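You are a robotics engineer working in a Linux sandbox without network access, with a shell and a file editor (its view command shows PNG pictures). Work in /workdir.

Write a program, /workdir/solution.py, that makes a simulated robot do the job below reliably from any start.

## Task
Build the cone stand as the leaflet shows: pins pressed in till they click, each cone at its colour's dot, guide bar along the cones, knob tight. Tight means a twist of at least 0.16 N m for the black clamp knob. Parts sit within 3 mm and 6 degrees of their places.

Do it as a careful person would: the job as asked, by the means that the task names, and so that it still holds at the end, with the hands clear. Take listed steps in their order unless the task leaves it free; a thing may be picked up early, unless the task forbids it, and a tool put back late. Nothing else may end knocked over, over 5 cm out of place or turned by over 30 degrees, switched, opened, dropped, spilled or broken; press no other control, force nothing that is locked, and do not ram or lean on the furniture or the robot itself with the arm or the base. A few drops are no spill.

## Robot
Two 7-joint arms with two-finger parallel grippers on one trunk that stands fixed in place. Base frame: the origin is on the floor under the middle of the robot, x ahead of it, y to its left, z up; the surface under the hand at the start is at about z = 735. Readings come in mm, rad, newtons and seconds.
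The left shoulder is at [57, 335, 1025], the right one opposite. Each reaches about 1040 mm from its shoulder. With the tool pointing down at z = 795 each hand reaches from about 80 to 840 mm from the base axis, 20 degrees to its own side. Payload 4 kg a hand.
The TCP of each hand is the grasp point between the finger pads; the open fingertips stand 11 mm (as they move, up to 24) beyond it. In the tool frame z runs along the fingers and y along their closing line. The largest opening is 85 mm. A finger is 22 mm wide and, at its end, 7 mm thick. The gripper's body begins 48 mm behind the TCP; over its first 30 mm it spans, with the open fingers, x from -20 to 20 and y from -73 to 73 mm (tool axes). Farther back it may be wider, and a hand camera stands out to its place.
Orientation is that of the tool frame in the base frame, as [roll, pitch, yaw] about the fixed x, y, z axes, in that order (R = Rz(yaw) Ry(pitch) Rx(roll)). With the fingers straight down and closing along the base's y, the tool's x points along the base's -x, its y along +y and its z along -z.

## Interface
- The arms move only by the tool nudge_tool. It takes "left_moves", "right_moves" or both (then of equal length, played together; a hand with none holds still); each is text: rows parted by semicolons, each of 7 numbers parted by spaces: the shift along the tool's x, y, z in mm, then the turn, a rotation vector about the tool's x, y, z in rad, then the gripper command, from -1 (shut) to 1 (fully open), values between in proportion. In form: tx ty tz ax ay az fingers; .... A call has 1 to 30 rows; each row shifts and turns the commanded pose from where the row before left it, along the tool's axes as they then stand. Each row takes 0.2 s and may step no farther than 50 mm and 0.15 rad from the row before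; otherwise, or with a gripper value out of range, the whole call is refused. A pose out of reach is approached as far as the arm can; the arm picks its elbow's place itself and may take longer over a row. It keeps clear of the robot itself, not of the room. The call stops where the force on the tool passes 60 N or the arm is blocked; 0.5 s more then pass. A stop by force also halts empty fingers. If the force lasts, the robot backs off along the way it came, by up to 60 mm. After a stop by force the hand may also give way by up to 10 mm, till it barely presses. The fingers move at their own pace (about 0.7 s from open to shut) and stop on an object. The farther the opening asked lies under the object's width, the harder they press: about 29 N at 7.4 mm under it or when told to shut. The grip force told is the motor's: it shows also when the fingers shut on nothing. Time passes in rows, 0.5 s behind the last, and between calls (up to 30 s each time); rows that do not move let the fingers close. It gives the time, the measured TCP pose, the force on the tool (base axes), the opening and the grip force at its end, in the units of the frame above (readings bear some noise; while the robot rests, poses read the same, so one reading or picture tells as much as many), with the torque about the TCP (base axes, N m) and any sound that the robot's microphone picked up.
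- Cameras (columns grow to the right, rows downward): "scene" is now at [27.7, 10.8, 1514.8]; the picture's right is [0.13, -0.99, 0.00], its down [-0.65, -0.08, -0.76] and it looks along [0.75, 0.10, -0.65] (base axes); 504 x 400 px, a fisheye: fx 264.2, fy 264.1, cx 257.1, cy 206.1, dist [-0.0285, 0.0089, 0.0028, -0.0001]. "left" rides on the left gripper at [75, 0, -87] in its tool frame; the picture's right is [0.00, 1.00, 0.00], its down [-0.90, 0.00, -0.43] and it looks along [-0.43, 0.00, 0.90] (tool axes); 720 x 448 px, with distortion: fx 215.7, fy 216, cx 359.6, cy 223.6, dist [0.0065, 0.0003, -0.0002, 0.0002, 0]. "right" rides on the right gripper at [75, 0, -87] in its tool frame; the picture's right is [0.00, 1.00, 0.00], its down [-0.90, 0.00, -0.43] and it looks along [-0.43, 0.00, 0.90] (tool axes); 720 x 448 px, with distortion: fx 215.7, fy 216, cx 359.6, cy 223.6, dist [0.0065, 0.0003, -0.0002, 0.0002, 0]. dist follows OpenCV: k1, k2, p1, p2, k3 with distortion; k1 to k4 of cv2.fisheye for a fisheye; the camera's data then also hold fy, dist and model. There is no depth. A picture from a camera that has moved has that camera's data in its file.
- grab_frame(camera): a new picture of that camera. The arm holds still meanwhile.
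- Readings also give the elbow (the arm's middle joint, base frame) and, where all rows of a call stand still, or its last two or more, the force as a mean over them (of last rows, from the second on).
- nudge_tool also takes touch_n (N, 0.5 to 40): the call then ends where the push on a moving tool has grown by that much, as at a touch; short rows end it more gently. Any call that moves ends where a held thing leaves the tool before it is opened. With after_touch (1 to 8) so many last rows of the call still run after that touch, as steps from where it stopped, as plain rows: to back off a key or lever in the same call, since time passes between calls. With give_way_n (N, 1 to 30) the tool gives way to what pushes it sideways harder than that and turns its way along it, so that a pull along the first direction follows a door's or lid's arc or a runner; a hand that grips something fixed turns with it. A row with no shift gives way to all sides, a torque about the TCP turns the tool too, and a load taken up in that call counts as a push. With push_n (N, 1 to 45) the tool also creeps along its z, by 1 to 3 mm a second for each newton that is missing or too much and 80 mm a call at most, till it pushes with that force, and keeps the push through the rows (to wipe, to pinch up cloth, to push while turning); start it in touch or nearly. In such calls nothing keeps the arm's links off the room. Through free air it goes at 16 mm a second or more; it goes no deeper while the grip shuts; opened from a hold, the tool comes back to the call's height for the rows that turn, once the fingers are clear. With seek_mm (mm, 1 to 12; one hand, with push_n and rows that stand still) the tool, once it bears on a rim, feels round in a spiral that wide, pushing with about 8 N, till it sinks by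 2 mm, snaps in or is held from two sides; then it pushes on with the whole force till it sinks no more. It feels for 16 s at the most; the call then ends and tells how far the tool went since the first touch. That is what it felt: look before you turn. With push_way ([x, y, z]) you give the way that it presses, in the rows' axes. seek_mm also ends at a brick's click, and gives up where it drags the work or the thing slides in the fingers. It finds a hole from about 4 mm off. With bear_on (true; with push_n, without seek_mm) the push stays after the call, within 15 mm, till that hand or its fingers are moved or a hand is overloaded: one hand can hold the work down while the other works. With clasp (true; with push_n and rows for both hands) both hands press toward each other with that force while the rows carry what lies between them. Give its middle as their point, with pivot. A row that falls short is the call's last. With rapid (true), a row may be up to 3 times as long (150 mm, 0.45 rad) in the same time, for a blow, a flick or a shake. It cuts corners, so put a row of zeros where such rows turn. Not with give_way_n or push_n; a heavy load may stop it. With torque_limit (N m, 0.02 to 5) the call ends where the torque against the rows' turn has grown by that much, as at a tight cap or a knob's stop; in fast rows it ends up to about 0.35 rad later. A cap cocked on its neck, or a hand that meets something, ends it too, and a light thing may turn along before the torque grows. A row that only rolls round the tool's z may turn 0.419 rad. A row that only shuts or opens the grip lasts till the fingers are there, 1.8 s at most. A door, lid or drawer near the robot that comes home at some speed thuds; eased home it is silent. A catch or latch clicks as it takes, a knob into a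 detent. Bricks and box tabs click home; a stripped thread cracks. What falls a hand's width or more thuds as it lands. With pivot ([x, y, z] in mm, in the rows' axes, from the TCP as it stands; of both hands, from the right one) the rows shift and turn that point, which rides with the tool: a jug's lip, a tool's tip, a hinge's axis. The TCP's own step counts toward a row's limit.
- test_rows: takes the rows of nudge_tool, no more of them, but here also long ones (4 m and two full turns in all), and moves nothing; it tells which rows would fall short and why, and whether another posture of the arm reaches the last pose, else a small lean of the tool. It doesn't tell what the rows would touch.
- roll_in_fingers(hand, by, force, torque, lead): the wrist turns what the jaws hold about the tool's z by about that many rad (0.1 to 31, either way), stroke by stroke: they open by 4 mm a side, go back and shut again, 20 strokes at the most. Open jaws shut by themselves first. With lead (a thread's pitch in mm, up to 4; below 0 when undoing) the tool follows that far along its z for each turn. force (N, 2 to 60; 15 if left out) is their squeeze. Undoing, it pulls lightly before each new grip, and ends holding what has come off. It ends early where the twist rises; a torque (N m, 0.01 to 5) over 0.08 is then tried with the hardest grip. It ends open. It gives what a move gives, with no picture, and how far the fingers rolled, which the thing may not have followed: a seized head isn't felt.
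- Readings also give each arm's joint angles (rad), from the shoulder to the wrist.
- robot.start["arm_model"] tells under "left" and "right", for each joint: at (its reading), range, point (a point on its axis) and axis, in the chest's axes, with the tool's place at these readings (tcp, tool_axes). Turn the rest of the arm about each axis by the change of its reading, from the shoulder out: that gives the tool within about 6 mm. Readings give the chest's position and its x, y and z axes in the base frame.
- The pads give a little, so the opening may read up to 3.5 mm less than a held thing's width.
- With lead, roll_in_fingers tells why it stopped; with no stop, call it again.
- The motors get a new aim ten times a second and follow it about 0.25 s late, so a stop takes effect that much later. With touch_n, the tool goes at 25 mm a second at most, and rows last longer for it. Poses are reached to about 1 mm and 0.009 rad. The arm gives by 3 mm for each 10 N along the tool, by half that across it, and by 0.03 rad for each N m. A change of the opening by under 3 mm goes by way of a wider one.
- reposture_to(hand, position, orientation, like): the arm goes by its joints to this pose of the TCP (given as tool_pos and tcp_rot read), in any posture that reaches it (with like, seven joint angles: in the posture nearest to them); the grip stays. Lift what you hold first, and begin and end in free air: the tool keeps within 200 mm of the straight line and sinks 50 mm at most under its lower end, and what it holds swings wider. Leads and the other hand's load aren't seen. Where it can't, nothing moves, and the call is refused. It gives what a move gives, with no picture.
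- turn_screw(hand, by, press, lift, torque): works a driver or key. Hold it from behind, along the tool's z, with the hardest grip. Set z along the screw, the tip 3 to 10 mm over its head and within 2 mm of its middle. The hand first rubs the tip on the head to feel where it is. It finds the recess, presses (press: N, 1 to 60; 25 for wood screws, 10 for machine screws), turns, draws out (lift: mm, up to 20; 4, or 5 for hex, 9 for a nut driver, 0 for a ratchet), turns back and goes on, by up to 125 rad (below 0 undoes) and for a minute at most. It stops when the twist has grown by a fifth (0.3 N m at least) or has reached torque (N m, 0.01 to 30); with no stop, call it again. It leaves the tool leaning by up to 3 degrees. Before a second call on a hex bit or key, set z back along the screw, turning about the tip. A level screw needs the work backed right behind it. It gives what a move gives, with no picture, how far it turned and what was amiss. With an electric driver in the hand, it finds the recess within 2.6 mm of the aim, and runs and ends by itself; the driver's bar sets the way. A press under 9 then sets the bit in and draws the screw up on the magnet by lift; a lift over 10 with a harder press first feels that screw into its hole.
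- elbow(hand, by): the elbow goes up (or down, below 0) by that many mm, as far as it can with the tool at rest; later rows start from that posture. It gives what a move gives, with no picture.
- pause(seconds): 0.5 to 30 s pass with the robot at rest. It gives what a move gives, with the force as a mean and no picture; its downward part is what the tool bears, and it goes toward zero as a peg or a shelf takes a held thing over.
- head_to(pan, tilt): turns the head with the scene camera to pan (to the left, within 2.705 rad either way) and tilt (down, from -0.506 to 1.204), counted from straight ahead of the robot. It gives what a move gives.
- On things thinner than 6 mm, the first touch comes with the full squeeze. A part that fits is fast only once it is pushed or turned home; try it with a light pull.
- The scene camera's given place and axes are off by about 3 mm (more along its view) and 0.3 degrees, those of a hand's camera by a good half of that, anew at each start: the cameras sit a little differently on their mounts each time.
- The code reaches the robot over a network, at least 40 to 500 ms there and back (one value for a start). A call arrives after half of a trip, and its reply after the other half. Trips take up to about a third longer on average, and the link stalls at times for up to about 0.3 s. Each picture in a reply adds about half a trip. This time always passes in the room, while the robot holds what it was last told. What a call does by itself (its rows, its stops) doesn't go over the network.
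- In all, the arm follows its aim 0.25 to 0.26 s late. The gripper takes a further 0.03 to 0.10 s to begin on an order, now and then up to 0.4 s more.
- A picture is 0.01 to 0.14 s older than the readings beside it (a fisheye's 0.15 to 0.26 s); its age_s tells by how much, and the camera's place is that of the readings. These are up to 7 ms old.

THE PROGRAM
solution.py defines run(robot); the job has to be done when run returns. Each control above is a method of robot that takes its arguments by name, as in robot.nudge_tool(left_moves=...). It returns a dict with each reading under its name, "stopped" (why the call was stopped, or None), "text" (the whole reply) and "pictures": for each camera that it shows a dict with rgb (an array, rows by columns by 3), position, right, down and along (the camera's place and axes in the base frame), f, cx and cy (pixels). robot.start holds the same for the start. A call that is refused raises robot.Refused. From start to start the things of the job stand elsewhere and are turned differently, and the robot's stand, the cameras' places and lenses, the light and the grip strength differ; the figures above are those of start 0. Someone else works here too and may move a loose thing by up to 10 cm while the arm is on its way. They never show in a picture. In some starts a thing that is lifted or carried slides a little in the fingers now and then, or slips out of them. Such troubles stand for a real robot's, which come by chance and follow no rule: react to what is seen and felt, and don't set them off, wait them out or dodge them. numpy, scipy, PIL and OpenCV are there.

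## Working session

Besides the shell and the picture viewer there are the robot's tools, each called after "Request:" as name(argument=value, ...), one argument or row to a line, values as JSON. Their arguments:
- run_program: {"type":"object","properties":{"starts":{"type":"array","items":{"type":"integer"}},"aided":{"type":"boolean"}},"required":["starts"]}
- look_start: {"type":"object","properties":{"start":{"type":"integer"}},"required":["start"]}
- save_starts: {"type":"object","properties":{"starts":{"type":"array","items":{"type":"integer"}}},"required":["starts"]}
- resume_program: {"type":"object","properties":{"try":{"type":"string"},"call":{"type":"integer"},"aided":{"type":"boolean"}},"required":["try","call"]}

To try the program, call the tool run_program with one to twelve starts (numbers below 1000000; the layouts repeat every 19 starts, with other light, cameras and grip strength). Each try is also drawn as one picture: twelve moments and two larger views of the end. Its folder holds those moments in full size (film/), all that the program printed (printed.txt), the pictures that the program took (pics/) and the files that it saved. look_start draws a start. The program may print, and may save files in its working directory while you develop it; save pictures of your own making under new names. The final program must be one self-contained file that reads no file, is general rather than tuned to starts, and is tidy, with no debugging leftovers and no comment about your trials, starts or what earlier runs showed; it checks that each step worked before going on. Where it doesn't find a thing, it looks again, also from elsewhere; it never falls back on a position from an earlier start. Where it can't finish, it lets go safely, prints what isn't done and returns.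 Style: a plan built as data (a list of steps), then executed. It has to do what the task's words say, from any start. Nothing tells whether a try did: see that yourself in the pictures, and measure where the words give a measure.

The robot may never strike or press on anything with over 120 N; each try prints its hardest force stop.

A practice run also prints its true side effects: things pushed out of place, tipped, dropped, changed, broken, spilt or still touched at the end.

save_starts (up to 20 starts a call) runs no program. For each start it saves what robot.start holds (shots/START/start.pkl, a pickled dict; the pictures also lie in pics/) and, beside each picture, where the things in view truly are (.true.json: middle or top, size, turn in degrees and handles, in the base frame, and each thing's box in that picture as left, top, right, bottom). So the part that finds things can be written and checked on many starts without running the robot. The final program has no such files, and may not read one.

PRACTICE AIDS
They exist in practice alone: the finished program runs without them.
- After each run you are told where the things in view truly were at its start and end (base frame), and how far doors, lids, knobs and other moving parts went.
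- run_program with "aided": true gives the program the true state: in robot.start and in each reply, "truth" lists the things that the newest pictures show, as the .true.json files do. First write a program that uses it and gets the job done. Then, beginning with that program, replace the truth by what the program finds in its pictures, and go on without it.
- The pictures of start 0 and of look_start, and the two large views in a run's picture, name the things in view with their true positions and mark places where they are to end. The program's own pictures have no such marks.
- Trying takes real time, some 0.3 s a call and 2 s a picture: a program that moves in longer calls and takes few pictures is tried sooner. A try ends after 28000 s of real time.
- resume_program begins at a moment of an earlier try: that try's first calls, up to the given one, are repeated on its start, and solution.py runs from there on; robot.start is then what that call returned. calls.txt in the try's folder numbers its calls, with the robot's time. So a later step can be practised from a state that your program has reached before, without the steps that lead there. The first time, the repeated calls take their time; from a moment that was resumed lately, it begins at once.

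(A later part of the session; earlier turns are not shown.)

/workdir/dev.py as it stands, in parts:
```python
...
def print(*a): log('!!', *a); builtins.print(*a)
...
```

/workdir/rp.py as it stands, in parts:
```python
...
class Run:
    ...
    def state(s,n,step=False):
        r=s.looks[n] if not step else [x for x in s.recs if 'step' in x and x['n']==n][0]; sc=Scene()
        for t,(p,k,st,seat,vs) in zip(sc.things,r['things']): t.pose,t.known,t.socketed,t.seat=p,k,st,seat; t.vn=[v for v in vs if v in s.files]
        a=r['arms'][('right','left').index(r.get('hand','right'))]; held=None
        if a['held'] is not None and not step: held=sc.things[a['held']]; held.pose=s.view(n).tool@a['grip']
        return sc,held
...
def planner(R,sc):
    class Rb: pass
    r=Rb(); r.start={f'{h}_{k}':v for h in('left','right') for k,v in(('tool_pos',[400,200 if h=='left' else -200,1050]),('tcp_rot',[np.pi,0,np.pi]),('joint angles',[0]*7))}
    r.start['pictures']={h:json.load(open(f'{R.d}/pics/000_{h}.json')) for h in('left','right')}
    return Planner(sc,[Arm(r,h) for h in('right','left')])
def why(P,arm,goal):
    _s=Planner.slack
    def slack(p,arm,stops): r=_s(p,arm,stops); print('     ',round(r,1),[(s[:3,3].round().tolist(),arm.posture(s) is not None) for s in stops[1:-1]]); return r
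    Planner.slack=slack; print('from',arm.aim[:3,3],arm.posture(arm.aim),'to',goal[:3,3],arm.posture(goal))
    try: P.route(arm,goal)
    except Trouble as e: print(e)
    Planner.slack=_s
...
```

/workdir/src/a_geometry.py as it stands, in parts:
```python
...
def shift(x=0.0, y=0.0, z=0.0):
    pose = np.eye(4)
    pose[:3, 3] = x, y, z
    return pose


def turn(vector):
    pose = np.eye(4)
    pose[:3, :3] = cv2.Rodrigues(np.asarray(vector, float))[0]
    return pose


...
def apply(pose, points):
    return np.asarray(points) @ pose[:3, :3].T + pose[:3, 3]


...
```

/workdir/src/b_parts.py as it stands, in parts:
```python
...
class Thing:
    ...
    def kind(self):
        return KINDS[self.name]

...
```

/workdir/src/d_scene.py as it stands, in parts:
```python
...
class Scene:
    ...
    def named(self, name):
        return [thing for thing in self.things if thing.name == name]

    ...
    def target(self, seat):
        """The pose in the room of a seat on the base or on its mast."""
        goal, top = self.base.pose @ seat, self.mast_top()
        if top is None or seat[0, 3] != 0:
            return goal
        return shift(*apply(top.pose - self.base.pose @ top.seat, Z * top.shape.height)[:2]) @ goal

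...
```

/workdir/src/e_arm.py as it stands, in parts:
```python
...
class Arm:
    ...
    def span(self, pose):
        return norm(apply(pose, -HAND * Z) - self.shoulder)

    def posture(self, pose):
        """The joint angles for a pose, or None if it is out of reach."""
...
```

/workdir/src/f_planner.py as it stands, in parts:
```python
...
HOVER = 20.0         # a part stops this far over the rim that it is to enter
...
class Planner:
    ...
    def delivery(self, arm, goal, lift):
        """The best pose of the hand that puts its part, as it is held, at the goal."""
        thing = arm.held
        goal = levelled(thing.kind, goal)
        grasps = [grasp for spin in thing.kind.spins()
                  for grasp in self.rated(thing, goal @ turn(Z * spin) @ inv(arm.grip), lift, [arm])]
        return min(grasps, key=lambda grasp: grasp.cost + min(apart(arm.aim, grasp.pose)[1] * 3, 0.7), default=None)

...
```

```bash
cd /workdir && cat src/g_fitter.py
```

```text
# ---------------------------------------------------------------- the work

PECKS = sorted(product(range(-3, 4), range(-1, 2)), key=norm)[:15]    # along and across the fingers
SHORT_TOUR = ((-40, 370, 0), (100, 380, 0), (90, 110, 0), (-40, 130, 0))    # from the mat's middle, and a yaw
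LONG_TOUR = ((-40, 130, 90), (90, 110, 90), (100, 380, 90), (130, 500, 0), (-10, 500, 0), (-40, 370, 90))
THREE_SIDES = np.array([0, 90, 180]) * DEG
PRESS = 22.0          # on a pin, to make it click
KNOB_TWIST = 0.23     # N m; the task's 0.16 with room for the wrist sensor's noise
ATTEMPTS = 8


class Fitter:
    """Carries out the steps of the plan. A step that goes wrong raises Trouble."""

    def __init__(self, robot):
        self.robot = robot
        self.arms = [Arm(robot, side) for side in ("right", "left")]
        self.scene = Scene()
        self.planner = Planner(self.scene, self.arms)
        self.dots = {}

    # ---- moving

    def carrier(self):
        return next((arm for arm in self.arms if arm.held), None)

    def move(self, arm, goal):
        if not alike(arm.aim, goal, 0.6, 0.3 * DEG):
            for stop in self.planner.route(arm, goal):
                arm.jump(stop)

    def park(self, arm):
        self.move(arm, self.planner.vantage(arm, self.planner.berth(arm), 300, np.pi))

    def travel(self, arm, goal):
        """Bring one hand to a pose, with the other out of its way."""
        for other in self.arms:
            if other is not arm:
                self.park(other)
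        arm.errand = goal
        self.move(arm, goal)

    def descend(self, grasp, farther=0.0):
        """Go from the hover down to the grasp, or till a touch; gives how far the hand stayed above it."""
        arm, way = grasp.arm, (grasp.pose - grasp.hover)[:3, 3]
        self.travel(arm, grasp.hover)
        arm.retreat = grasp.hover
        arm.slide((grasp.pose - arm.aim)[:3, 3] + farther * unit(way))
        return (arm.pose - grasp.pose)[2, 3]

    def lower(self, grasp, peck):
        """Lower the held part from its hover, a little aside; gives how high over its seat it stayed."""
        arm, across = grasp.arm, unit(grasp.pose[:3, 1] * (1, 1, 0))
        aside = arm.held.kind.catch * (peck[0] * np.cross(Z, across) + peck[1] * across)
        arm.back_off()
        arm.retreat = grasp.hover
        x, y, z = (grasp.pose - arm.aim)[:3, 3]
        if not arm.slide(aside + (x, y, 0), Z * (z - 12 - arm.doubt)):
            raise Trouble(f"the {arm.held.name} met nothing")
        return ((arm.pose - grasp.pose) @ arm.grip)[2, 3]

    def feel_in(self, grasp):
        """Lower the held part to its seat. If it meets a rim, lift it and try beside that spot."""
        arm, kind, heights = grasp.arm, grasp.arm.held.kind, {}

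        def inside(height):
            rim = min(max(heights.values()), kind.entry + arm.doubt + 3)
            return height + arm.doubt < kind.caught or rim - height > kind.entry - kind.caught

        def enters(peck):
            height = self.lower(grasp, peck)
            heights.setdefault(peck, height)
            return arm.thread_took() if kind.threaded else inside(height)

        if arm.doubt >= MOST_DOUBT:
            raise Trouble(f"the {arm.held.name} lies badly in the fingers")
        self.travel(arm, grasp.hover)
        for peck in PECKS:
            if enters(peck) or inside(min(heights.values())) and enters(min(heights, key=heights.get)):
                return
        raise Trouble(f"the {arm.held.name} didn't go in")

    # ---- looking

    def look(self, arm):
        """Take a picture, and notice loose things that are no longer where they were."""
        view, scene = arm.look(), self.scene
        for thing in scene.others(*(hand.held for hand in self.arms)):
            if thing.loose and not thing.socketed and scene.missing_in(view, thing):
                thing.known = False
                scene.find(thing, Search([view], thing.middle - 150, thing.middle + 150), CERTAIN)
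        return view

    def lookers(self):
        """The arms that may go looking: a part is not carried aside for the other hand's sake."""
        return [self.carrier()] if self.carrier() else self.arms

    def looker(self, spot):
        return min(self.lookers(), key=lambda arm: norm(arm.shoulder - spot))

    def view_from(self, arm, spot, height, yaw=0.0):
        self.travel(arm, self.planner.vantage(arm, spot, height, yaw))
        if not arm.held:
            arm.spread(FULL_OPENING)
        return arm.look()

    def tour(self, arm, stops):
        """Views of one half of the mat and what lies around it."""
        return [self.view_from(arm, self.scene.mat.pose[:2, 3] + (x, arm.sign * y), 265, arm.sign * yaw * DEG)
                for x, y, yaw in stops]

    def find_base(self):
        """Find the base and the mat from high up."""
        views = [View(self.robot.start["pictures"][arm.side], arm.camera, FULL_OPENING) for arm in self.arms]
        for x in (430, 330, 520):
            views += [self.view_from(self.arms[0], (x, y), 310) for y in (80, -150)]
            search = Search(views, *TABLE_AREA, 3)
            if self.scene.find(self.scene.base, search, CERTAIN) and self.scene.find(self.scene.mat, search):
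                return
        raise Trouble("the base on its mat is not to be seen")

    def survey(self):
        """Calibrate the hand cameras on the base, read its dots and find the parts."""
        scene, base, views = self.scene, self.scene.base, []
        for arm in self.arms:
            own = self.tour(arm, SHORT_TOUR)
            own += [self.view_from(arm, base.middle + arm.sign * 20 * Y, 170, yaw) for yaw in arm.sign * THREE_SIDES]
            pose, score = scene.judge(base, base.pose, own[-1:])
            if score < CERTAIN:
                self.find_base()
                raise Trouble("the base has moved")
            scene.note(base, calibrate(arm.camera, base.shape, pose, own[2:], ()), own)
            views += own
        self.dots = scene.dot_places(views)
        search = Search(views, *TABLE_AREA, 3)
        for thing in scene.things:
            found = thing.known or scene.find(thing, search, CERTAIN if thing.loose else SEEN)
            if not found and thing.name in STOCK:
                self.locate(thing)
        for thing in scene.things:
            if thing.loose and not thing.known:
                self.locate(thing)

    def locate(self, thing):
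        """Look for a thing around its last place, then all over the table; says whether it was found."""
        views = []
        if thing.pose is not None:
            centre, reach = thing.middle, 200 + thing.shape.radius
            views += [self.view_from(self.looker(centre), centre[:2] + offset, 220)
                      for offset in ((-50, -70), (50, 0), (-50, 70))]
            if self.close_in(thing, Search(views, centre - reach, centre + reach), (SEEN + CERTAIN) / 2):
                return True
        views += [view for arm in self.lookers() for view in self.tour(arm, LONG_TOUR)]
        return self.close_in(thing, Search(views, *TABLE_AREA), SEEN)

    def close_in(self, thing, search, least):
        """Find a thing in a search's views, or else by a close look at its likeliest places."""
        if self.scene.find(thing, search, CERTAIN if thing.loose else least):
            return True
        return thing.loose and any(self.examine(thing, apply(pose, thing.shape.middle), least)
                                   for pose, _ in self.scene.candidates(thing, search)[:3])

    def examine(self, thing, spot, least=SEEN):
        """Look for a thing at a spot, slantwise from three sides; says whether it is there."""
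        arm, height, views = self.looker(spot), spot[2] - TABLE_Z + 48 + min(thing.shape.radius, 60), []
        for yaw in arm.sign * THREE_SIDES:
            with suppress(Trouble):
                views.append(self.view_from(arm, spot - 35 * turn(Z * yaw)[:3, 0], height, yaw))
        return bool(views) and self.scene.find(thing, Search(views, spot - 110, spot + 110), least)

    def sight(self, thing):
        """Says whether a loose thing's pose is known, or could be found. The knob's tilt needs a close look."""
        if (thing.known or self.locate(thing)) and thing.name == "knob":
            thing.known = self.examine(thing, thing.middle)
        return thing.known

    def inspect(self, arm, thing):
        """Look at a loose thing from close by; gives how far from the expected pose it is."""
        middle, axis, view = thing.middle, thing.pose[:3, 2], self.look(arm)
        if not thing.known or not self.scene.confirm(thing, view):
            raise Trouble(f"the {thing.name} is not where it was")
        return max(norm(thing.middle - middle), 15 * norm(thing.pose[:3, 2] - axis))

    def check_base(self, view):
        if not self.scene.confirm_base(view):
            raise Trouble("the base is not where it was")

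    def check_seated(self, arm, thing, seat):
        """See that a part sits in its place, from other sides too if the first look leaves doubt."""
        views = [arm.look()]
        for yaw in (0, arm.sign * np.pi / 2, None):
            self.check_base(views[-1])
            if self.scene.confirm_seated(thing, seat, views):
                return
            if yaw is not None:
                views.append(self.view_from(arm, thing.middle, thing.middle[2] - TABLE_Z + 110, yaw))
        raise Trouble(f"the {thing.name} doesn't sit in its place")

    # ---- handling

    def pick(self, thing, goal):
        """Take a thing up; gives where to put it for a new grip, or None if it can go to the goal."""
        moved = np.inf
        for _ in range(4):
            move = self.planner.first_move(thing, goal)
            grasp = move.grasp
            if grasp is None:
                thing.known = False
                raise Trouble(f"the {thing.name} can't be gripped as it seems to lie")
            grasp.arm.spread(grasp.opening)
            self.travel(grasp.arm, grasp.hover)
            if moved < 5:
                break
            moved = self.inspect(grasp.arm, thing)
        arm = grasp.arm
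        if self.descend(grasp) > 3:
            raise Trouble(f"the fingers met something over the {thing.name}")
        if norm(arm.reading("force")) > TOUCH / 2:
            arm.slide(2 * Z)
        if self.inspect(arm, thing) > 5:
            raise Trouble(f"the {thing.name} has moved")
        arm.take(thing)
        arm.retreat = shift(z=(grasp.hover - arm.aim)[2, 3]) @ arm.aim
        arm.back_off()
        return move.stage

    def bring(self, arm, target, lift):
        """Hold the part over the place that target() gives, seeing how it lies in the fingers."""
        for look in range(5):
            grasp = self.planner.delivery(arm, target(), lift)
            if grasp is None:
                raise Trouble(f"the {arm.held.name} can't be put there as it is held")
            if look and alike(arm.aim, grasp.hover, 3, 3 * DEG):
                break
            self.travel(arm, grasp.hover)
            view = self.look(arm)
            arm.check_grip(view)
            self.check_base(view)
        return grasp

    def put_down(self, arm, stage):
        thing = arm.held
        grasp = self.bring(arm, lambda: stage, 30)
        self.descend(grasp, farther=40)
        arm.release(grasp.opening)
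        thing.pose = self.scene.settled(thing, thing.pose)
        self.rise_over(arm, thing)
        self.inspect(arm, thing)

    def rise_over(self, arm, thing):
        above = arm.within_reach(shift(z=approach(thing)) @ arm.aim)
        arm.back_off()
        if above[2, 3] > arm.aim[2, 3] + 5:
            self.move(arm, above)

    def pull_clear(self, pin):
        """Take a pin that has rolled against an edge by its two ends, and set it a little aside."""
        middle = pin.middle
        poses = [shift(*middle - 6 * Z) @ turn(Z * np.arctan2(-x, y)) for x, y in (pin.pose[:2, 2], -pin.pose[:2, 2])]
        pose = max(poses, key=lambda pose: self.scene.gap(apply(pose, [25 * X]), [pin]))
        pin.known = False
        grasp = self.planner.from_above(Thing("pin by its ends", pose), [pose @ shift(x) for x in (5, 6.5, 8)])
        arm, aside = grasp.arm, 22 * pose[:3, 0]
        arm.spread(grasp.opening)
        if self.descend(grasp) > 3:
            raise Trouble("the fingers met something over the pin")
        arm.spread(pin.shape.height - 8)
        arm.slide(2 * Z, aside, -2 * Z)
        arm.spread(grasp.opening)
        arm.retreat = shift(*aside) @ grasp.hover
        arm.back_off()

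    def fetch(self, name, goal):
        """Take up a part of that name with a grip that can put it at the goal."""
        scene = self.scene
        for _ in range(5):
            spare = [thing for thing in scene.named(name) if thing.loose and self.sight(thing)]
            if not spare:
                raise Trouble(f"no {name} is to be seen")
            choice = self.planner.next_to_move(spare, goal)
            if choice:
                stage = self.pick(*choice)
                if stage is None:
                    return
                self.put_down(self.carrier(), stage)
            elif name == "pin" and abs(spare[0].pose[2, 2]) < 0.15:
                self.pull_clear(spare[0])
            else:
                spare[0].known = False
                raise Trouble(f"no {name} can be reached")
        raise Trouble(f"no {name} could be gripped well")

    # ---- the steps

    def install(self, name, place, height):
        """Put a part on the base: at that place along it or that colour's dot, its foot at that height."""
        scene, seat = self.scene, shift(self.dots.get(place, place), 0, height)
        if not scene.base.known and not self.locate(scene.base):
            raise Trouble("the base is not to be seen")
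        if not self.carrier():
            self.fetch(name, scene.target(seat))
        arm = self.carrier()
        thing, arm.sounds = arm.held, ""
        thing.sockets.append(scene.target(seat))
        grasp = self.bring(arm, lambda: scene.target(seat), thing.kind.entry + HOVER)
        self.feel_in(grasp)
        if name == "pin":
            arm.slide(-30 * Z, step=2, touch=PRESS)
            arm.ease_off()
            if not arm.heard_click():
                raise Trouble("the pin didn't click")
        arm.release(grasp.opening)
        if name == "pin":
            thing.pose, thing.seat = scene.target(seat), seat
            arm.back_off()
        else:
            self.rise_over(arm, thing)
            self.check_seated(arm, thing, seat)

    def tighten(self, name, height):
        """Screw the knob down till it takes the twist."""
        knob = self.scene.named(name)[0]
        if knob.loose:
            self.install(name, 0, height + knob.kind.entry)
        grasp = self.planner.from_above(knob, [knob.pose])
        arm = grasp.arm
        arm.spread(grasp.opening)
        if self.descend(grasp) > 4:
            raise Trouble("the fingers met something over the knob")
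        tight = arm.screw(KNOB_TWIST)
        arm.back_off()
        self.check_seated(arm, knob, shift(z=height) if tight else knob.seat)
        if not tight:
            raise Trouble("the knob is not tight")

    def straighten(self, name):
        """Tightening turns the bar within the play of its joints: guide it back between the fingers."""
        bar = self.scene.named(name)[0]
        for _ in range(4):
            nominal = self.scene.base.pose @ bar.seat
            grasp = self.planner.from_above(bar, [nominal @ shift(x) for x in (-100, 100)])
            arm = grasp.arm
            view = self.view_from(arm, nominal[:3, 3], nominal[2, 3] - TABLE_Z + 80)
            self.check_base(view)
            twist, offset = self.scene.bar_error(bar, view)
            if abs(twist) < 1.5 * DEG and offset < 2:
                return
            arm.spread(70)
            if self.descend(grasp) > 4:
                raise Trouble("the fingers met something over the bar")
            for opening in (50, 38, 29, bar.kind.width + 1.5, 50):
                arm.spread(opening)
            arm.back_off()
        raise Trouble("the bar doesn't stay along the cones")

    # ---- when something goes wrong

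    def recover(self, let_go):
        """Bring the hands into free air, and lay down a part that is held badly or, with let_go, any."""
        for arm in self.arms:
            arm.barred.append(arm.errand)
            with suppress(Trouble):
                arm.back_off()
            if arm.held and (let_go or arm.doubt >= MOST_DOUBT):
                with suppress(Trouble):
                    self.put_down(arm, self.planner.resting_place(arm))

    def attempt(self, step):
        """Do a step, again if it goes wrong; says whether it is done."""
        for attempt in range(1, ATTEMPTS + 1):
            try:
                step.action(self, *step.arguments)
                return True
            except (Trouble, ValueError) as trouble:
                print(f"{step.title}: {trouble}")
                self.recover(let_go=attempt % 2 == 0)
        return False

    def withdraw(self):
        for arm in self.arms:
            with suppress(Trouble):
                self.park(arm)


# ---------------------------------------------------------------- the plan


@dataclass
class Step:
    title: str
    action: callable
    arguments: tuple = ()


ENDS_FIRST = sorted(PIN_PLACES, key=lambda x: (x < 0, -abs(x)))
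PLAN = [
    Step("find the base", Fitter.find_base),
    Step("find the parts", Fitter.survey),
    *[Step(f"{name} at {x:+} mm", Fitter.install, (name, x, height))
      for name, height in (("pin", 6), ("pad", 20), ("insert", 32)) for x in ENDS_FIRST],
    *[Step(f"{colour} cone at its dot", Fitter.install, (f"{colour} cone", colour, 32)) for colour in HUES],
    Step("black mast into the base", Fitter.install, ("lower mast", 0, 7)),
    Step("silver mast into the black one", Fitter.install, ("upper mast", 0, 102)),
    Step("guide bar onto the mast", Fitter.install, ("bar", 0, 190)),
    Step("knob onto the stud", Fitter.install, ("knob", 0, 208)),
    Step("knob tight", Fitter.tighten, ("knob", 202)),
    Step("guide bar along the cones", Fitter.straighten, ("bar",)),
]


def run(robot):
    fitter = Fitter(robot)
    undone = list(dropwhile(fitter.attempt, PLAN))
    fitter.withdraw()
    print("Not done: " + "; ".join(step.title for step in undone) if undone else "The cone stand is built.")
```

```bash
cd /workdir && cat src/d_scene.py && cat dev.py
```

```text
# ---------------------------------------------------------------- the scene

CONTENTS = (["base", "mat", "leaflet", "rack", "holder", "lower mast", "upper mast", "bar"]
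            + 4 * ["pin"] + [colour + " cone" for colour in HUES]
            + 4 * ["pad"] + 4 * ["insert"] + ["knob"])
CERTAIN, SEEN, GONE = 0.55, 0.4, 0.2    # grades of the match between an outline and the pictures
TABLE_AREA = (120, -850), (1100, 850)
SIDE_ROOM = 178.0        # the hands go no farther past the mat's right end, where a wall is near
TRUNK_FRONT = 115.0


class Scene:
    """What stands where on the table."""

    def __init__(self):
        self.things = [Thing(name) for name in CONTENTS]
        self.base, self.mat, self.leaflet, self.rack, self.holder = self.things[:5]

    def named(self, name):
        return [thing for thing in self.things if thing.name == name]

    def others(self, *these):
        """The things of known place that stand up from the table, but for these."""
        return [thing for thing in self.things if thing.known and thing not in (self.mat, *these)]

    def off_mat(self, points):
        """How far points lie outside the mat's edge; below zero inside it."""
        q = apply(inv(self.mat.pose), points)
        return np.maximum(abs(q[..., 0]) - MAT_LENGTH / 2, abs(q[..., 1]) - MAT_WIDTH / 2)

    def floor(self, points):
        """The height of the table at these points, or of the mat, base, rack or holder on it."""
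        height = TABLE_Z + MAT_HEIGHT * (self.off_mat(points) < 0)
        for slab in (self.base, self.rack, self.holder):
            if slab.known:
                over = slab.shape.distance(apply(inv(slab.pose), points) * (1, 1, 0) + Z) < 0
                height = np.where(over, slab.pose[2, 3] + slab.shape.height, height)
        return height

    def gap(self, points, ignored=()):
        """The least distance from the points to any thing, up to 40. Flat, fixed things count as floor."""
        low, high, gaps = points.min(axis=0) - 40, points.max(axis=0) + 40, [40.0]
        for thing in self.others(*ignored):
            span = apply(thing.pose, thing.shape.points)
            least, most = span.min(axis=0), span.max(axis=0)
            if np.all(most > low) and np.all(least < high):
                flat = thing.name in ("base", "rack", "holder", "pad", "bar") and not thing.loose
                near = points[np.all((points > least - 40) & (points < most + (40, 40, 1 if flat else 40)), axis=1)]
                gaps.append(thing.distance(near).min(initial=40))
        return min(gaps)

    def overlaps(self, thing, pose):
        core = apply(pose, thing.shape.middle + 0.6 * (thing.shape.points - thing.shape.middle))
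        return thing.loose and self.gap(core, [thing]) < -1

    def covering(self, thing, pose):
        """The loose things that keep a part from being lifted from that pose, or lowered to it."""
        swept = np.vstack([apply(pose, thing.shape.points) + Z * rise for rise in (8, 16, 30)])
        room = -4 if pose is thing.pose else 1
        return [other for other in self.others(thing) if other.loose and other.distance(swept).min() < room]

    def bounds(self):
        """The least x and y that a hand may reach."""
        side = self.mat.pose[1, 3] - MAT_LENGTH / 2 - SIDE_ROOM if self.mat.known else -np.inf
        return np.array([TRUNK_FRONT, side])

    def in_bounds(self, points):
        return bool(np.all(points[:, :2] > self.bounds()))

    def free_spots(self, thing, count):
        """Places on the mat with room to put a thing down, roomy and central ones first."""
        spots = apply(self.mat.pose, list(product(range(-380, 381, 20), range(-130, 131, 20), [MAT_HEIGHT])))
        room = np.min([other.distance(spots + 8 * Z) for other in self.others(thing)], axis=0)
        worth = np.minimum(room - thing.shape.radius, 45) - 0.05 * abs(spots[:, 1] - self.mat.pose[1, 3] / 2)
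        chosen = []
        for spot in spots[np.argsort(-worth)]:
            if len(chosen) < count and all(norm(spot - other) > 130 for other in chosen):
                chosen.append(spot)
        return chosen

    def vacant(self, points, z, thing):
        """Which places at that height are open for the middle of a thing."""
        points = points * (1, 1, 0) + Z * z
        free = np.ones(points.shape[:-1], bool)
        if self.mat.known:
            free &= self.off_mat(points) < 300
        if self.leaflet.known:
            q = apply(inv(self.leaflet.pose), points)
            free &= (abs(q[..., 0]) > 210) | (q[..., 1] < -8)
        for other in self.others(thing, self.leaflet):
            if tilt(other.pose) < 30 * DEG or other.name == thing.name:
                free &= other.distance(points) > 3
        return free

    def proposals(self, thing, search):
        """Poses in which the search takes the thing to be possible."""
        kind, mat_top = thing.kind, TABLE_Z + MAT_HEIGHT
        if thing is self.mat:
            poses = [pose for pose in resting(kind, 0, TABLE_Z) if abs(pose[0, 0]) < 0.25]
            return search.by_outline(kind.shape, poses, 3, True)
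        if thing is self.leaflet:
            poses = [shift(z=TABLE_Z + 4) @ turn(Z * angle * DEG) @ turn(X * -LEAFLET_LEAN)
                     for angle in range(-116, -63, 2)]
            behind_mat = search.grid[..., 0] > self.mat.pose[0, 3] + MAT_WIDTH / 2 + 10
            return search.by_outline(kind.shape, poses, 16, behind_mat)
        if kind.tone in HUES:
            vacant = self.vacant(search.grid, mat_top + 26, thing)
            return [shift(*point[:2]) @ pose
                    for degrees, height in ((0, 65), (10, 65), (94, 35))
                    for point in search.by_colour(kind.tone, TABLE_Z + height, 2, vacant)
                    for pose in resting(kind, degrees, self.floor(point), (30 if degrees > 45 else 90) * DEG)]
        lies = [(mat_top, degrees) for degrees in kind.rests]
        if thing.loose and thing.pose is not None:
            lies += [(mat_top + 20, degrees) for degrees in kind.rests]
            lies += [(mat_top, degrees) for degrees in (55, 72) if kind.shape.slender]
        found, others = [], self.others(thing)
        for floor, degrees in lies:
            vacant = self.vacant(search.grid, floor + 6, thing)
            poses = search.by_outline(kind.shape, resting(kind, degrees, floor), 40, vacant)
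            poses.sort(key=lambda pose: -tone_factor(kind, pose, best_views(search.views, kind.shape, pose), others))
            found += poses[:12]
        return found + [pose @ turn(Z * np.pi) for pose in found if kind.sides == 1]

    def settled(self, thing, pose):
        """The nearest pose in which the thing rests on the floor, or leans on the edge of a step."""
        shape, middle = thing.shape, apply(pose, thing.shape.middle)
        excess = min((tilt(pose) - degrees * DEG for degrees in thing.kind.rests), key=abs)
        on_slab = self.floor(middle) > TABLE_Z + MAT_HEIGHT
        if abs(excess) < 4 * DEG or on_slab or np.ptp(self.floor(apply(pose, shape.points))) == 0:
            pose = about(middle, turn(unit(np.cross(pose[:3, 2], Z)) * excess)) @ pose
        points = apply(pose, shape.points)
        return shift(z=(self.floor(points) - points[:, 2]).max()) @ pose

    def sunk(self, thing, pose):
        """How deep a thing's middle part or its lowest point would be in the floor."""
        middle, points = apply(pose, thing.shape.middle), apply(pose, thing.shape.points)
        return max(self.floor(middle) - thing.shape.distance(thing.shape.middle) - middle[2],
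                   self.floor(points).min() - points[:, 2].min(), 0)

    def score(self, thing, pose, views):
        """How well the views bear out a thing in that pose, with what stands in it."""
        shape, others = thing.shape, self.others(thing)
        scores = [match(KINDS[name].shape, pose @ place, views, others)
                  * tone_factor(KINDS[name], pose @ place, views, others)
                  for name, place in [(thing.name, np.eye(4))] + STOCK.get(thing.name, [])]
        echo = sum(max(match(shape, shift(*way) @ pose, views, others), 0) for way in shape.past_ends(pose))
        share = max((view.outline(shape, pose, others)[2] for view in views), default=0)
        return ((scores[0] + np.mean(scores)) / 2 - 0.3 * echo) * (min(share / 0.6, 1) if thing.loose else 1)

    def judge(self, thing, pose, views):
        """The pose fitted to the views, and its score. A part that rests on the floor is likelier."""
        shape, others = thing.shape, self.others(thing)
        views = best_views(views, shape, pose)
        pose = fit(shape, pose, views, SLIDING, others, (12, 8, 5) if shape.radius > 50 else (6, 4))
        results = []
        if thing.loose:
            pose = fit(shape, pose, views, FREE, others)
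            results.append((pose, self.score(thing, pose, views) - max(0.12, 0.05 * self.sunk(thing, pose))))
            pose = self.settled(thing, pose)
        pose = fit(shape, pose, views, SLIDING, others, (3, 1.5, 1))
        return max(results + [(pose, self.score(thing, pose, views))], key=itemgetter(1))

    def polished(self, thing, result, views):
        """A loose thing's pose and score, after trying whether it is tilted otherwise than it seemed."""
        shape, others, pose = thing.shape, self.others(thing), result[0]
        views = best_views(views, shape, pose)
        if len(views) < 2:
            return result
        tilts = [turn(size * turn(Z * way * DEG)[:3, 0]) for size in (0.2, 0.5, 1) for way in range(0, 360, 60)]
        flipped = pose @ about(shape.middle, turn(X * np.pi))
        starts = [about(apply(start, Z * thing.kind.hold), change) @ start
                  for start in ([pose] if result[1] > CERTAIN else [pose, flipped]) for change in tilts]
        if abs(pose[2, 2]) < 0.7:
            starts += [flipped @ shift(z=z) for z in (-12, -5, 0, 5, 12)]
        results = [self.judge(thing, fit(shape, start, views, SHIFTING, others, (4, 2)), views) for start in starts]
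        results = [result] + [other for other in results if not self.overlaps(thing, other[0])]
        return max(results, key=lambda other: other[1] + 0.5 * closeness(shape, other[0], views, others))

    def note(self, thing, pose, views, socketed=False):
        """Record where a thing is, and with it what it carries."""
        if thing is self.base:
            for part in self.things:
                if part.seat is not None:
                    part.pose = pose @ inv(thing.pose) @ part.pose
        thing.pose, thing.views = pose, best_views(views, thing.shape, pose)
        thing.known, thing.socketed = True, socketed
        for name, place in STOCK.get(thing.name, []):
            part = next(part for part in self.named(name) if not part.known)
            part.sockets.append(pose @ place)
            self.note(part, pose @ place, views, socketed=True)

    def in_socket(self, thing, socket, views, least):
        """Whether a part is to be seen in that socket."""
        views, others = best_views(views, thing.shape, socket), self.others(thing)
        pose = fit(thing.shape, socket, views, SOCKETED, others, (3, 2, 1))
        taken = any(other.name == thing.name and apart(other.pose, socket)[0] < 10 for other in others)
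        if taken or self.score(thing, pose, views) < least:
            return False
        self.note(thing, pose, views, socketed=True)
        return True

    def candidates(self, thing, search):
        """The likely poses of a thing with their scores: the best first, and one for each place."""
        poses = self.proposals(thing, search) + [thing.pose] * (thing.pose is not None)
        results, chosen = [self.judge(thing, pose, search.views) for pose in poses], []
        for pose, score in sorted(results, key=itemgetter(1), reverse=True):
            new = all(norm(apply(pose - other, thing.shape.middle)) > 25 for other, _ in chosen)
            if new and score > GONE and not self.overlaps(thing, pose):
                chosen.append((pose, score))
        return chosen

    def find(self, thing, search, least=SEEN):
        """Look for a thing in the search's views; says whether it was found."""
        if any(self.in_socket(thing, socket, search.views, SEEN - 0.05) for socket in thing.sockets):
            return True
        results = self.candidates(thing, search)
        if thing.loose:
            results = [self.polished(thing, result, search.views) for result in results[:2]]
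        pose, score = max(results, key=itemgetter(1), default=(None, 0))
        if score >= least:
            self.note(thing, pose, search.views)
        return score >= least

    def missing_in(self, view, thing):
        """Whether the view plainly shows the thing's place, and the thing not in it."""
        others = self.others(thing)
        return (norm(view.eye - thing.middle) < 330 and view.outline(thing.shape, thing.pose, others)[2] > 0.7
                and match(thing.shape, thing.pose, [view], others) < GONE)

    def confirm(self, thing, view):
        """Refine a loose thing's pose with a new view; says whether the thing is there."""
        thing.known = False
        if thing.socketed:
            return self.in_socket(thing, thing.pose, [view], GONE)
        (both, _), (alone, score) = (self.polished(thing, self.judge(thing, thing.pose, views), views)
                                     for views in ([view] + thing.views, [view]))
        margin = 0.08 + 0.2 * min(angle_between(both[:3, 2], alone[:3, 2]), 1)    # one view may mirror a tilt
        ends = [view.project(apply(pose, [0 * Z, thing.shape.height * Z])) for pose in (both, alone)]
        seen = max(score + 0.08, match(thing.shape, both, [view], self.others())) > SEEN    # even in a glare
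        same = seen and norm(ends[0] - ends[1], axis=1).max() < 4
        if same or self.score(thing, both, [view]) > max(score - margin, SEEN - 0.08):
            self.note(thing, both, [view] + thing.views)
        elif score > SEEN:
            self.note(thing, alone, [view])
        return thing.known

    def mast_top(self):
        """The uppermost part that stands in the middle of the base."""
        parts = [part for part in self.things if part.seat is not None and part.seat[0, 3] == 0]
        return max(parts, key=lambda part: part.seat[2, 3], default=None)

    def confirm_base(self, view):
        """Refine the poses of the base and of its mast, which has play; says whether the base is there."""
        base, others = self.base, self.others(self.base)
        if view.outline(base.shape, base.pose, others)[2] > 0.15 and norm(view.eye - base.middle) < 420:
            pose = fit(base.shape, base.pose, [view], freedom([X, Y], [0.01 * Z]), others)
            if match(base.shape, pose, [view], others) < CERTAIN:
                base.known = False
                return False
            self.note(base, pose, [view])
            top = self.mast_top()
            if top:
                top.pose = fit(top.shape, top.pose, [view], SWAYING, self.others(top), pivot=-Z * top.seat[2, 3])
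        return True

    def target(self, seat):
        """The pose in the room of a seat on the base or on its mast."""
        goal, top = self.base.pose @ seat, self.mast_top()
        if top is None or seat[0, 3] != 0:
            return goal
        return shift(*apply(top.pose - self.base.pose @ top.seat, Z * top.shape.height)[:2]) @ goal

    def confirm_seated(self, thing, seat, views):
        """Fit a part that has been let go at its seat; says whether it sits there."""
        thing.seat = None
        goal, others = self.target(seat), self.others(thing)
        there = fit(thing.shape, goal, views, SOCKETED, others, (3, 2, 1))
        elsewhere = max((fit(thing.shape, pose, views, FREE, others) for pose in (goal, thing.pose)),
                        key=lambda pose: match(thing.shape, pose, views, others))
        score, rival = (match(thing.shape, pose, views, others) for pose in (there, elsewhere))
        likeliest = score > rival - 0.12 or thing.kind.threaded
        if likeliest and score > GONE + 0.05 and alike(there, goal, 3.5, 6 * DEG):
            thing.pose, thing.known, thing.seat = there, True, seat
        else:
            thing.pose, thing.known = elsewhere, rival > SEEN
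        return thing.seat is not None

    def bar_error(self, bar, view):
        """By what angle the bar is turned from its place, and how far its middle is off."""
        goal, others = self.base.pose @ bar.seat, self.others(bar)
        poses = [fit(bar.shape, goal @ turn(Z * angle * DEG), [view], SLIDING, others) for angle in range(-12, 13, 3)]
        bar.pose = max(poses, key=lambda pose: match(bar.shape, pose, [view], others))
        if match(bar.shape, bar.pose, [view], others) < SEEN:
            raise Trouble("the bar is not to be seen on the mast")
        return heading(inv(goal) @ bar.pose), apart(goal, bar.pose)[0]

    def dot_places(self, views):
        """For each colour, where along the base its dot is."""
        tints = np.zeros((len(PIN_PLACES), 3))
        for (index, x), view in product(enumerate(PIN_PLACES), views):
            dot, plain = (view.project(apply(self.base.pose, ring(3, 20, x, y)[:, :3]))
                          for y in (DOT_OFFSET, DOT_OFFSET + 15))
            if view.shows(dot).all() and view.shows(plain).all():
                tint = np.log((sample(view.rgb, dot) + 9.0) / (sample(view.rgb, plain) + 9.0)).mean(axis=0)
                tints[index] += tint - tint.mean()
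        hues = np.arctan2(np.sqrt(3) * (tints[:, 1] - tints[:, 2]), 3 * tints[:, 0])
        order = max(permutations(HUES), key=lambda names: np.cos(hues - [HUES[n][0] * DEG for n in names]).sum())
        return dict(zip(order, PIN_PLACES))




# ======== dev recorder
import time, resource, pickle, traceback, builtins
np.set_printoptions(precision=1, suppress=True, linewidth=220)
LOG = open('log.txt', 'w'); REC = open('rec.pkl', 'wb'); T0 = time.time(); DEV = dict(n=0, truth=[], f=None, clock=0)
def log(*a): builtins.print(*a, file=LOG, flush=True)
def print(*a): log('!!', *a); builtins.print(*a)
def truthname(n):
    for k in ('pad', 'insert', 'lower mast', 'upper mast', 'bar', 'knob', 'pin', 'base'):
        if k in n: return k
    return n.split()[0] + ' cone'
def terr(t):
    c = [x for x in DEV['truth'] if truthname(x['name']) == t.name]
    if t.pose is None: return '-'
    s = f"{t.middle} t{tilt(t.pose)/DEG:.1f}" + (f" h{heading(t.pose)/DEG:.1f}" if t.kind.sides else '')
    if not c: return s
    x = min(c, key=lambda x: norm(x['centre'] - t.middle)); return s + f" ERR {t.middle-x['centre']} t{x['tilt']}" + (f" h{x['yaw']}" if t.kind.sides else '')
def state():
    f = DEV['f']
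    return dict(things=[(t.pose, t.known, t.socketed, t.seat, [v.n for v in t.views]) for t in f.scene.things], dots=f.dots,
                arms=[dict(aim=a.aim, opening=a.opening, grip=a.grip, retreat=a.retreat, held=f.scene.things.index(a.held) if a.held else None, offset=a.camera.offset, error=a.camera.error, width=a.reading('width')) for a in f.arms])
class Spy:
    def __init__(s, r): s.r = r; s.start = r.start; s.Refused = r.Refused
    def __getattr__(s, name):
        def f(**k):
            if time.time() - T0 > DEV.get('hard', 5400): raise RuntimeError('dev time limit')
            if name == 'reposture_to' and DEV['n'] % DEV.get('refuse', 99999) == 17: log('   FAKE REFUSAL', np.array(k['position'])); raise s.r.Refused('practice')
            try: r = getattr(s.r, name)(**k)
            except s.r.Refused as e: log('   REFUSED', name, k, e); raise
            DEV['n'] += 1
            if name == 'grab_frame':
                DEV['truth'] = r.get('truth', []); h = k['camera']
                pickle.dump(dict(n=DEV['n'], hand=h, cam={a: b for a, b in r['pictures'][h].items() if a != 'rgb'}, truth=DEV['truth'], **state()), REC); REC.flush()
                log(f"   {DEV['n']} look {h}"); return r
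            if name == 'pause': return r
            h = k.get('hand') or ('left' if 'left_moves' in k else 'right')
            what = name[:6]
            if name == 'nudge_tool':
                R = np.array([x.split() for x in k[h + '_moves'].split(';')], float); what = f"rows{len(R)} {R[:,:3].sum(0)} g{(R[-1,6]+1)*42.5:.0f} " + ' '.join(f'{a}={b}' for a, b in k.items() if 'moves' not in a and a != 'push_way')
            if name == 'reposture_to': what += f" e{np.array(r[h+'_tool_pos'])-k['position']} dj{abs(np.array(r[h+'_joint angles'])-k.get('like',0)).max():.2f} j7={r[h+'_joint angles'][6]:.1f}"
            extra = [l[:150] for l in r['text'].split('\n') if not l.startswith(('clock', 'left_', 'right_', 'right joints', 'left joints', 'chest', 'head', 'stopped', 'truth'))]
            log(f"   {DEV['n']} +{r['clock']-DEV['clock']:.1f} {h[0]} {what} @{np.array(r[h+'_tool_pos'])} F{np.array(r[h+'_force'])} w{r[h+'_width']}/{r[h+'_grasp_force']}", (r['stopped'] or '')[:60], *extra); DEV['clock'] = r['clock']
            return r
        return f
def spy(owner, name, text):
    old = getattr(owner, name) if owner else globals()[name]
    def f(*a, **k):
        r = old(*a, **k); t = text(r, *a)
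        if t: log(' ', name, t)
        return r
    setattr(owner, name, f) if owner else globals().__setitem__(name, f)
spy(View, '__init__', lambda r, v, *a: setattr(v, 'n', DEV['n']))
spy(Fitter, '__init__', lambda r, f, *a: DEV.update(f=f))
spy(Scene, 'find', lambda r, s, t, *a: f"{t.name} {r} {terr(t)} {s.score(t, t.pose, t.views) if r else 0:.2f}")
spy(Scene, 'confirm', lambda r, s, t, v: f"{t.name} {r} {terr(t)} {s.score(t, t.pose, [v]):.2f}")
spy(Scene, 'confirm_base', lambda r, s, v: f"{r} {terr(s.base)} {s.score(s.base, s.base.pose, [v]):.2f}" + (f" top {terr(s.mast_top())} sway {(s.target(np.eye(4))-s.base.pose)[:2,3]}" if s.mast_top() else ''))
spy(Scene, 'confirm_seated', lambda r, s, t, seat, v: f"{t.name} {r} {terr(t)} {match(t.shape, t.pose, v, s.others(t)):.2f} off {(t.pose-s.base.pose@seat)[:3,3]}")
spy(Scene, 'bar_error', lambda r, s, t, v: f"{r[0]/DEG:.1f} {r[1]:.1f} {terr(t)}")
spy(None, 'held_pose', lambda r, t, v: f"{t.name} d{(inv(v.tool)@(r-t.pose)@[0,0,t.kind.hold,1])[:3]} {apart(r,t.pose)[1]/DEG:.1f} {match(t.shape, t.pose, [v]):.2f}>{match(t.shape, r, [v]):.2f} {terr(Thing(t.name, r))}")
spy(Fitter, 'lower', lambda r, f, g, p: f"{p} h{r:.1f} miss {((g.arm.pose-g.pose)@g.arm.grip)[:2,3]}")
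spy(None, 'calibrate', lambda r, c, *a: f"{terr(Thing('base', r))} {c.error[:3,3]}")
spy(Planner, 'first_move', lambda r, p, t, *a: f"{t.name} {t.middle} {r.cost:.1f}" + (f" {r.grasp.arm.side} z{r.grasp.pose[:3,2]*10} x{r.grasp.pose[:3,0]*10}" if r.grasp else '') + (f" stage {r.stage[:3,3]} {r.stage[:3,2]}" if r.stage is not None else ''))
_attempt = Fitter.attempt
def attempt(f, step):
    log('==', step.title, 'call', DEV['n'], 'clock', DEV['clock'], 'real', round(time.time() - T0)); pickle.dump(dict(n=DEV['n'], step=step.title, **state()), REC)
    return time.time() - T0 < DEV.get('limit', 4000) and _attempt(f, step)
Fitter.attempt = attempt
_run = run
def run(robot):
    try: _run(Spy(robot))
    except Exception: log(traceback.format_exc()); builtins.print(traceback.format_exc()[-600:])
    print('clock', DEV['clock'], 'real', round(time.time() - T0), 'cpu', round(time.process_time()), 'MB', resource.getrusage(0).ru_maxrss // 1024)

def mini(f, name, height): Fitter.install(f, name, 'red', height)
MINI = PLAN[:2] + [Step(n, mini, (n, h)) for n, h in (('pin', 6), ('pad', 20), ('insert', 32), ('red cone', 32))] + PLAN[-6:]
def probe(f):
    knob = f.scene.named('knob')[0]; g = f.planner.from_above(knob, [knob.pose]); a = g.arm; a.spread(g.opening); f.descend(g); a.spread(0)
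    for i in range(22):
        a.sounds = ''; a.rows([[0, 0, 0, 0, 0, 0.03]] + [[0] * 6] * 4); t = a.reading('wrist_torque')[2]; a.look()
        log('PROBE', i, round(heading(a.pose) / DEG, 1), t, a.sounds, [(truthname(x['name']), x['yaw']) for x in DEV['truth'] if truthname(x['name']) in ('knob', 'bar', 'upper mast', 'base')])
        if abs(t) > 0.6 or a.sounds: break
    a.spread(45); a.back_off()
def only(cond, step): return Step(step.title, lambda f, *a: cond(f) and step.action(f, *a), step.arguments)
spy(Arm, 'load', lambda r, a: f"{r:.2f}")
spy(Arm, 'thread_took', lambda r, a: f"{r}")
def drill(names):
    """Practice of the recovery: let each of these parts go once, soon after it is lifted."""
    rng = np.random.default_rng(int(time.time() * 1000) % 100000); old = Fitter.pick; done = set()
    def pick(f, thing, goal):
        stage = old(f, thing, goal)
        if any(n in thing.name for n in names) and thing not in done and stage is None:
            done.add(thing); arm = f.carrier(); height, share = [(0, 0), (130, 0), (130, .25), (130, .6)][rng.integers(4)]
            with suppress(Trouble): f.move(arm, arm.within_reach(shift(*(goal - arm.aim)[:2, 3] * share + rng.normal(0, 3, 2)) @ raised(arm, arm.aim, height)) @ turn(rng.normal(0, .07, 3)))
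            log('DRILL', thing.name, height, share); arm.spread(thing.kind.width + 12); arm.spread(0); arm.arrived(arm.aim, None)
        return stage
    Fitter.pick = pick
    _next = Planner.next_to_move
    Planner.next_to_move = lambda p, spare, goal: _next(p, [t for t in spare if t in done] or spare, goal)
    _att = Fitter.attempt
    Fitter.attempt = lambda f, step: _att(f, step) or step.title.startswith('pin')

def pin_drill():
    global PLAN
    drill(['pin']); PLAN = PLAN[:6]; old = Planner.next_to_move; tried = set()
    def nxt(p, spare, goal):
        for t in spare:
            if abs(t.pose[2, 2]) < 0.15 and t not in tried: tried.add(t); spare.sort(key=lambda o: o is not t); log('PULL', t.middle, t.pose[:3, 2]); return None
        return old(p, spare, goal)
    Planner.next_to_move = nxt
def at_start(position, action):
    global run
    old = run
    def run(robot):
        if norm(np.array(robot.start['right_tool_pos']) - position) < 1: action()
        old(robot)
```

```bash
cd /workdir && cat > tmp/d1.py <<'EOF'
exec(open('rp.py').read())
R=Run('020_start102'); sc,_=R.state(249); P=planner(R,sc); arm=P.arms[0]
a=R.looks[249]['arms'][0]; arm.aim=a['aim']
thing=min([t for t in sc.named('insert') if t.loose],key=lambda t:norm(t.middle-arm.aim[:3,3]))
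seen=inv(arm.aim)@thing.pose; kind=thing.kind
x,_,z=apply(seen,Z*kind.hold); arm.grip=shift(x,0,z)@turn(Y*np.arctan2(seen[0,2],seen[2,2]))@shift(z=-kind.hold); arm.held=thing
print(arm.aim, arm.posture(arm.aim))
arm.aim=shift(z=827-arm.aim[2,3])@arm.aim
np.set_printoptions(precision=2)
print(arm.posture(arm.aim), arm.span(arm.aim))
g=P.delivery(arm,sc.target(shift(-55,0,32)),kind.entry+HOVER)
why(P,arm,g.hover)
EOF
python - < tmp/d1.py | cut -c1-260; tail -3 runs/020_start102/calls.txt
```

```text
[[  -0.9   -0.5   -0.1  288.2]
 [  -0.5    0.9   -0.2 -267.2]
 [   0.2   -0.1   -1.   770.3]
 [   0.     0.     0.     1. ]] [0.5 0.6 0.  2.4 0.4 0.4 2.8]
None 304.8400918518266
from [ 288.17 -267.16  827.  ] None to [535.64  91.11 870.64] [ 0.71  0.69  0.    1.55 -0.06  0.48  0.12]
      -inf [([288.0, -267.0, 900.0], False), ([536.0, 91.0, 895.0], True)]
      -inf [([288.0, -267.0, 925.0], False), ([536.0, 91.0, 920.0], True)]
      -inf [([288.0, -267.0, 950.0], False), ([536.0, 91.0, 945.0], True)]
      -inf [([288.0, -267.0, 975.0], False), ([536.0, 91.0, 970.0], True)]
      -inf [([288.0, -267.0, 1000.0], False), ([536.0, 91.0, 995.0], True)]
      -inf [([288.0, -267.0, 1025.0], False), ([536.0, 91.0, 1020.0], True)]
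      -inf [([288.0, -267.0, 1050.0], False), ([536.0, 91.0, 1045.0], True)]
      -inf [([288.0, -267.0, 1075.0], False), ([536.0, 91.0, 1070.0], True)]
      -inf [([288.0, -267.0, 900.0], False), ([313.0, -432.0, 1055.0], True), ([520.0, -245.0, 993.0], True), ([536.0, 91.0, 895.0], True)]
      -inf [([288.0, -267.0, 925.0], False), ([313.0, -432.0, 1055.0], True), ([517.0, -246.0, 1004.0], True), ([536.0, 91.0, 920.0], True)]
      -inf [([288.0, -267.0, 950.0], False), ([313.0, -432.0, 1055.0], True), ([515.0, -247.0, 1015.0], True), ([536.0, 91.0, 945.0], True)]
      -inf [([288.0, -267.0, 975.0], False), ([313.0, -432.0, 1055.0], True), ([514.0, -248.0, 1026.0], True), ([536.0, 91.0, 970.0], True)]
      -inf [([288.0, -267.0, 1000.0], False), ([313.0, -432.0, 1055.0], True), ([513.0, -248.0, 1038.0], True), ([536.0, 91.0, 995.0], True)]
      -inf [([288.0, -267.0, 1025.0], False), ([313.0, -432.0, 1055.0], True), ([512.0, -249.0, 1049.0], True), ([536.0, 91.0, 1020.0], True)]
      -inf [([288.0, -267.0, 1050.0], False), ([313.0, -432.0, 1055.0], True), ([512.0, -249.0, 1061.0], True), ([536.0, 91.0, 1045.0], True)]
      -inf [([288.0, -267.0, 1075.0], False), ([313.0, -432.0, 1055.0], True), ([511.0, -249.0, 1082.0], True), ([536.0, 91.0, 1070.0], True)]
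      -inf [([288.0, -267.0, 900.0], False), ([457.0, -335.0, 1055.0], True), ([552.0, -143.0, 975.0], True), ([536.0, 91.0, 895.0], True)]
      -inf [([288.0, -267.0, 925.0], False), ([457.0, -335.0, 1055.0], True), ([536.0, 91.0, 920.0], True)]
      -inf [([288.0, -267.0, 950.0], False), ([457.0, -335.0, 1055.0], True), ([536.0, 91.0, 945.0], True)]
      -inf [([288.0, -267.0, 975.0], False), ([457.0, -335.0, 1055.0], True), ([536.0, 91.0, 970.0], True)]
      -inf [([288.0, -267.0, 1000.0], False), ([457.0, -335.0, 1055.0], True), ([536.0, 91.0, 995.0], True)]
      -inf [([288.0, -267.0, 1025.0], False), ([457.0, -335.0, 1055.0], True), ([536.0, 91.0, 1020.0], True)]
      -inf [([288.0, -267.0, 1050.0], False), ([457.0, -335.0, 1055.0], True), ([536.0, 91.0, 1045.0], True)]
      -inf [([288.0, -267.0, 1075.0], False), ([457.0, -335.0, 1055.0], True), ([536.0, 91.0, 1070.0], True)]
the right hand has no free way
249 604.0 s grab_frame
250 608.2 s nudge_tool
251 611.3 s nudge_tool
```

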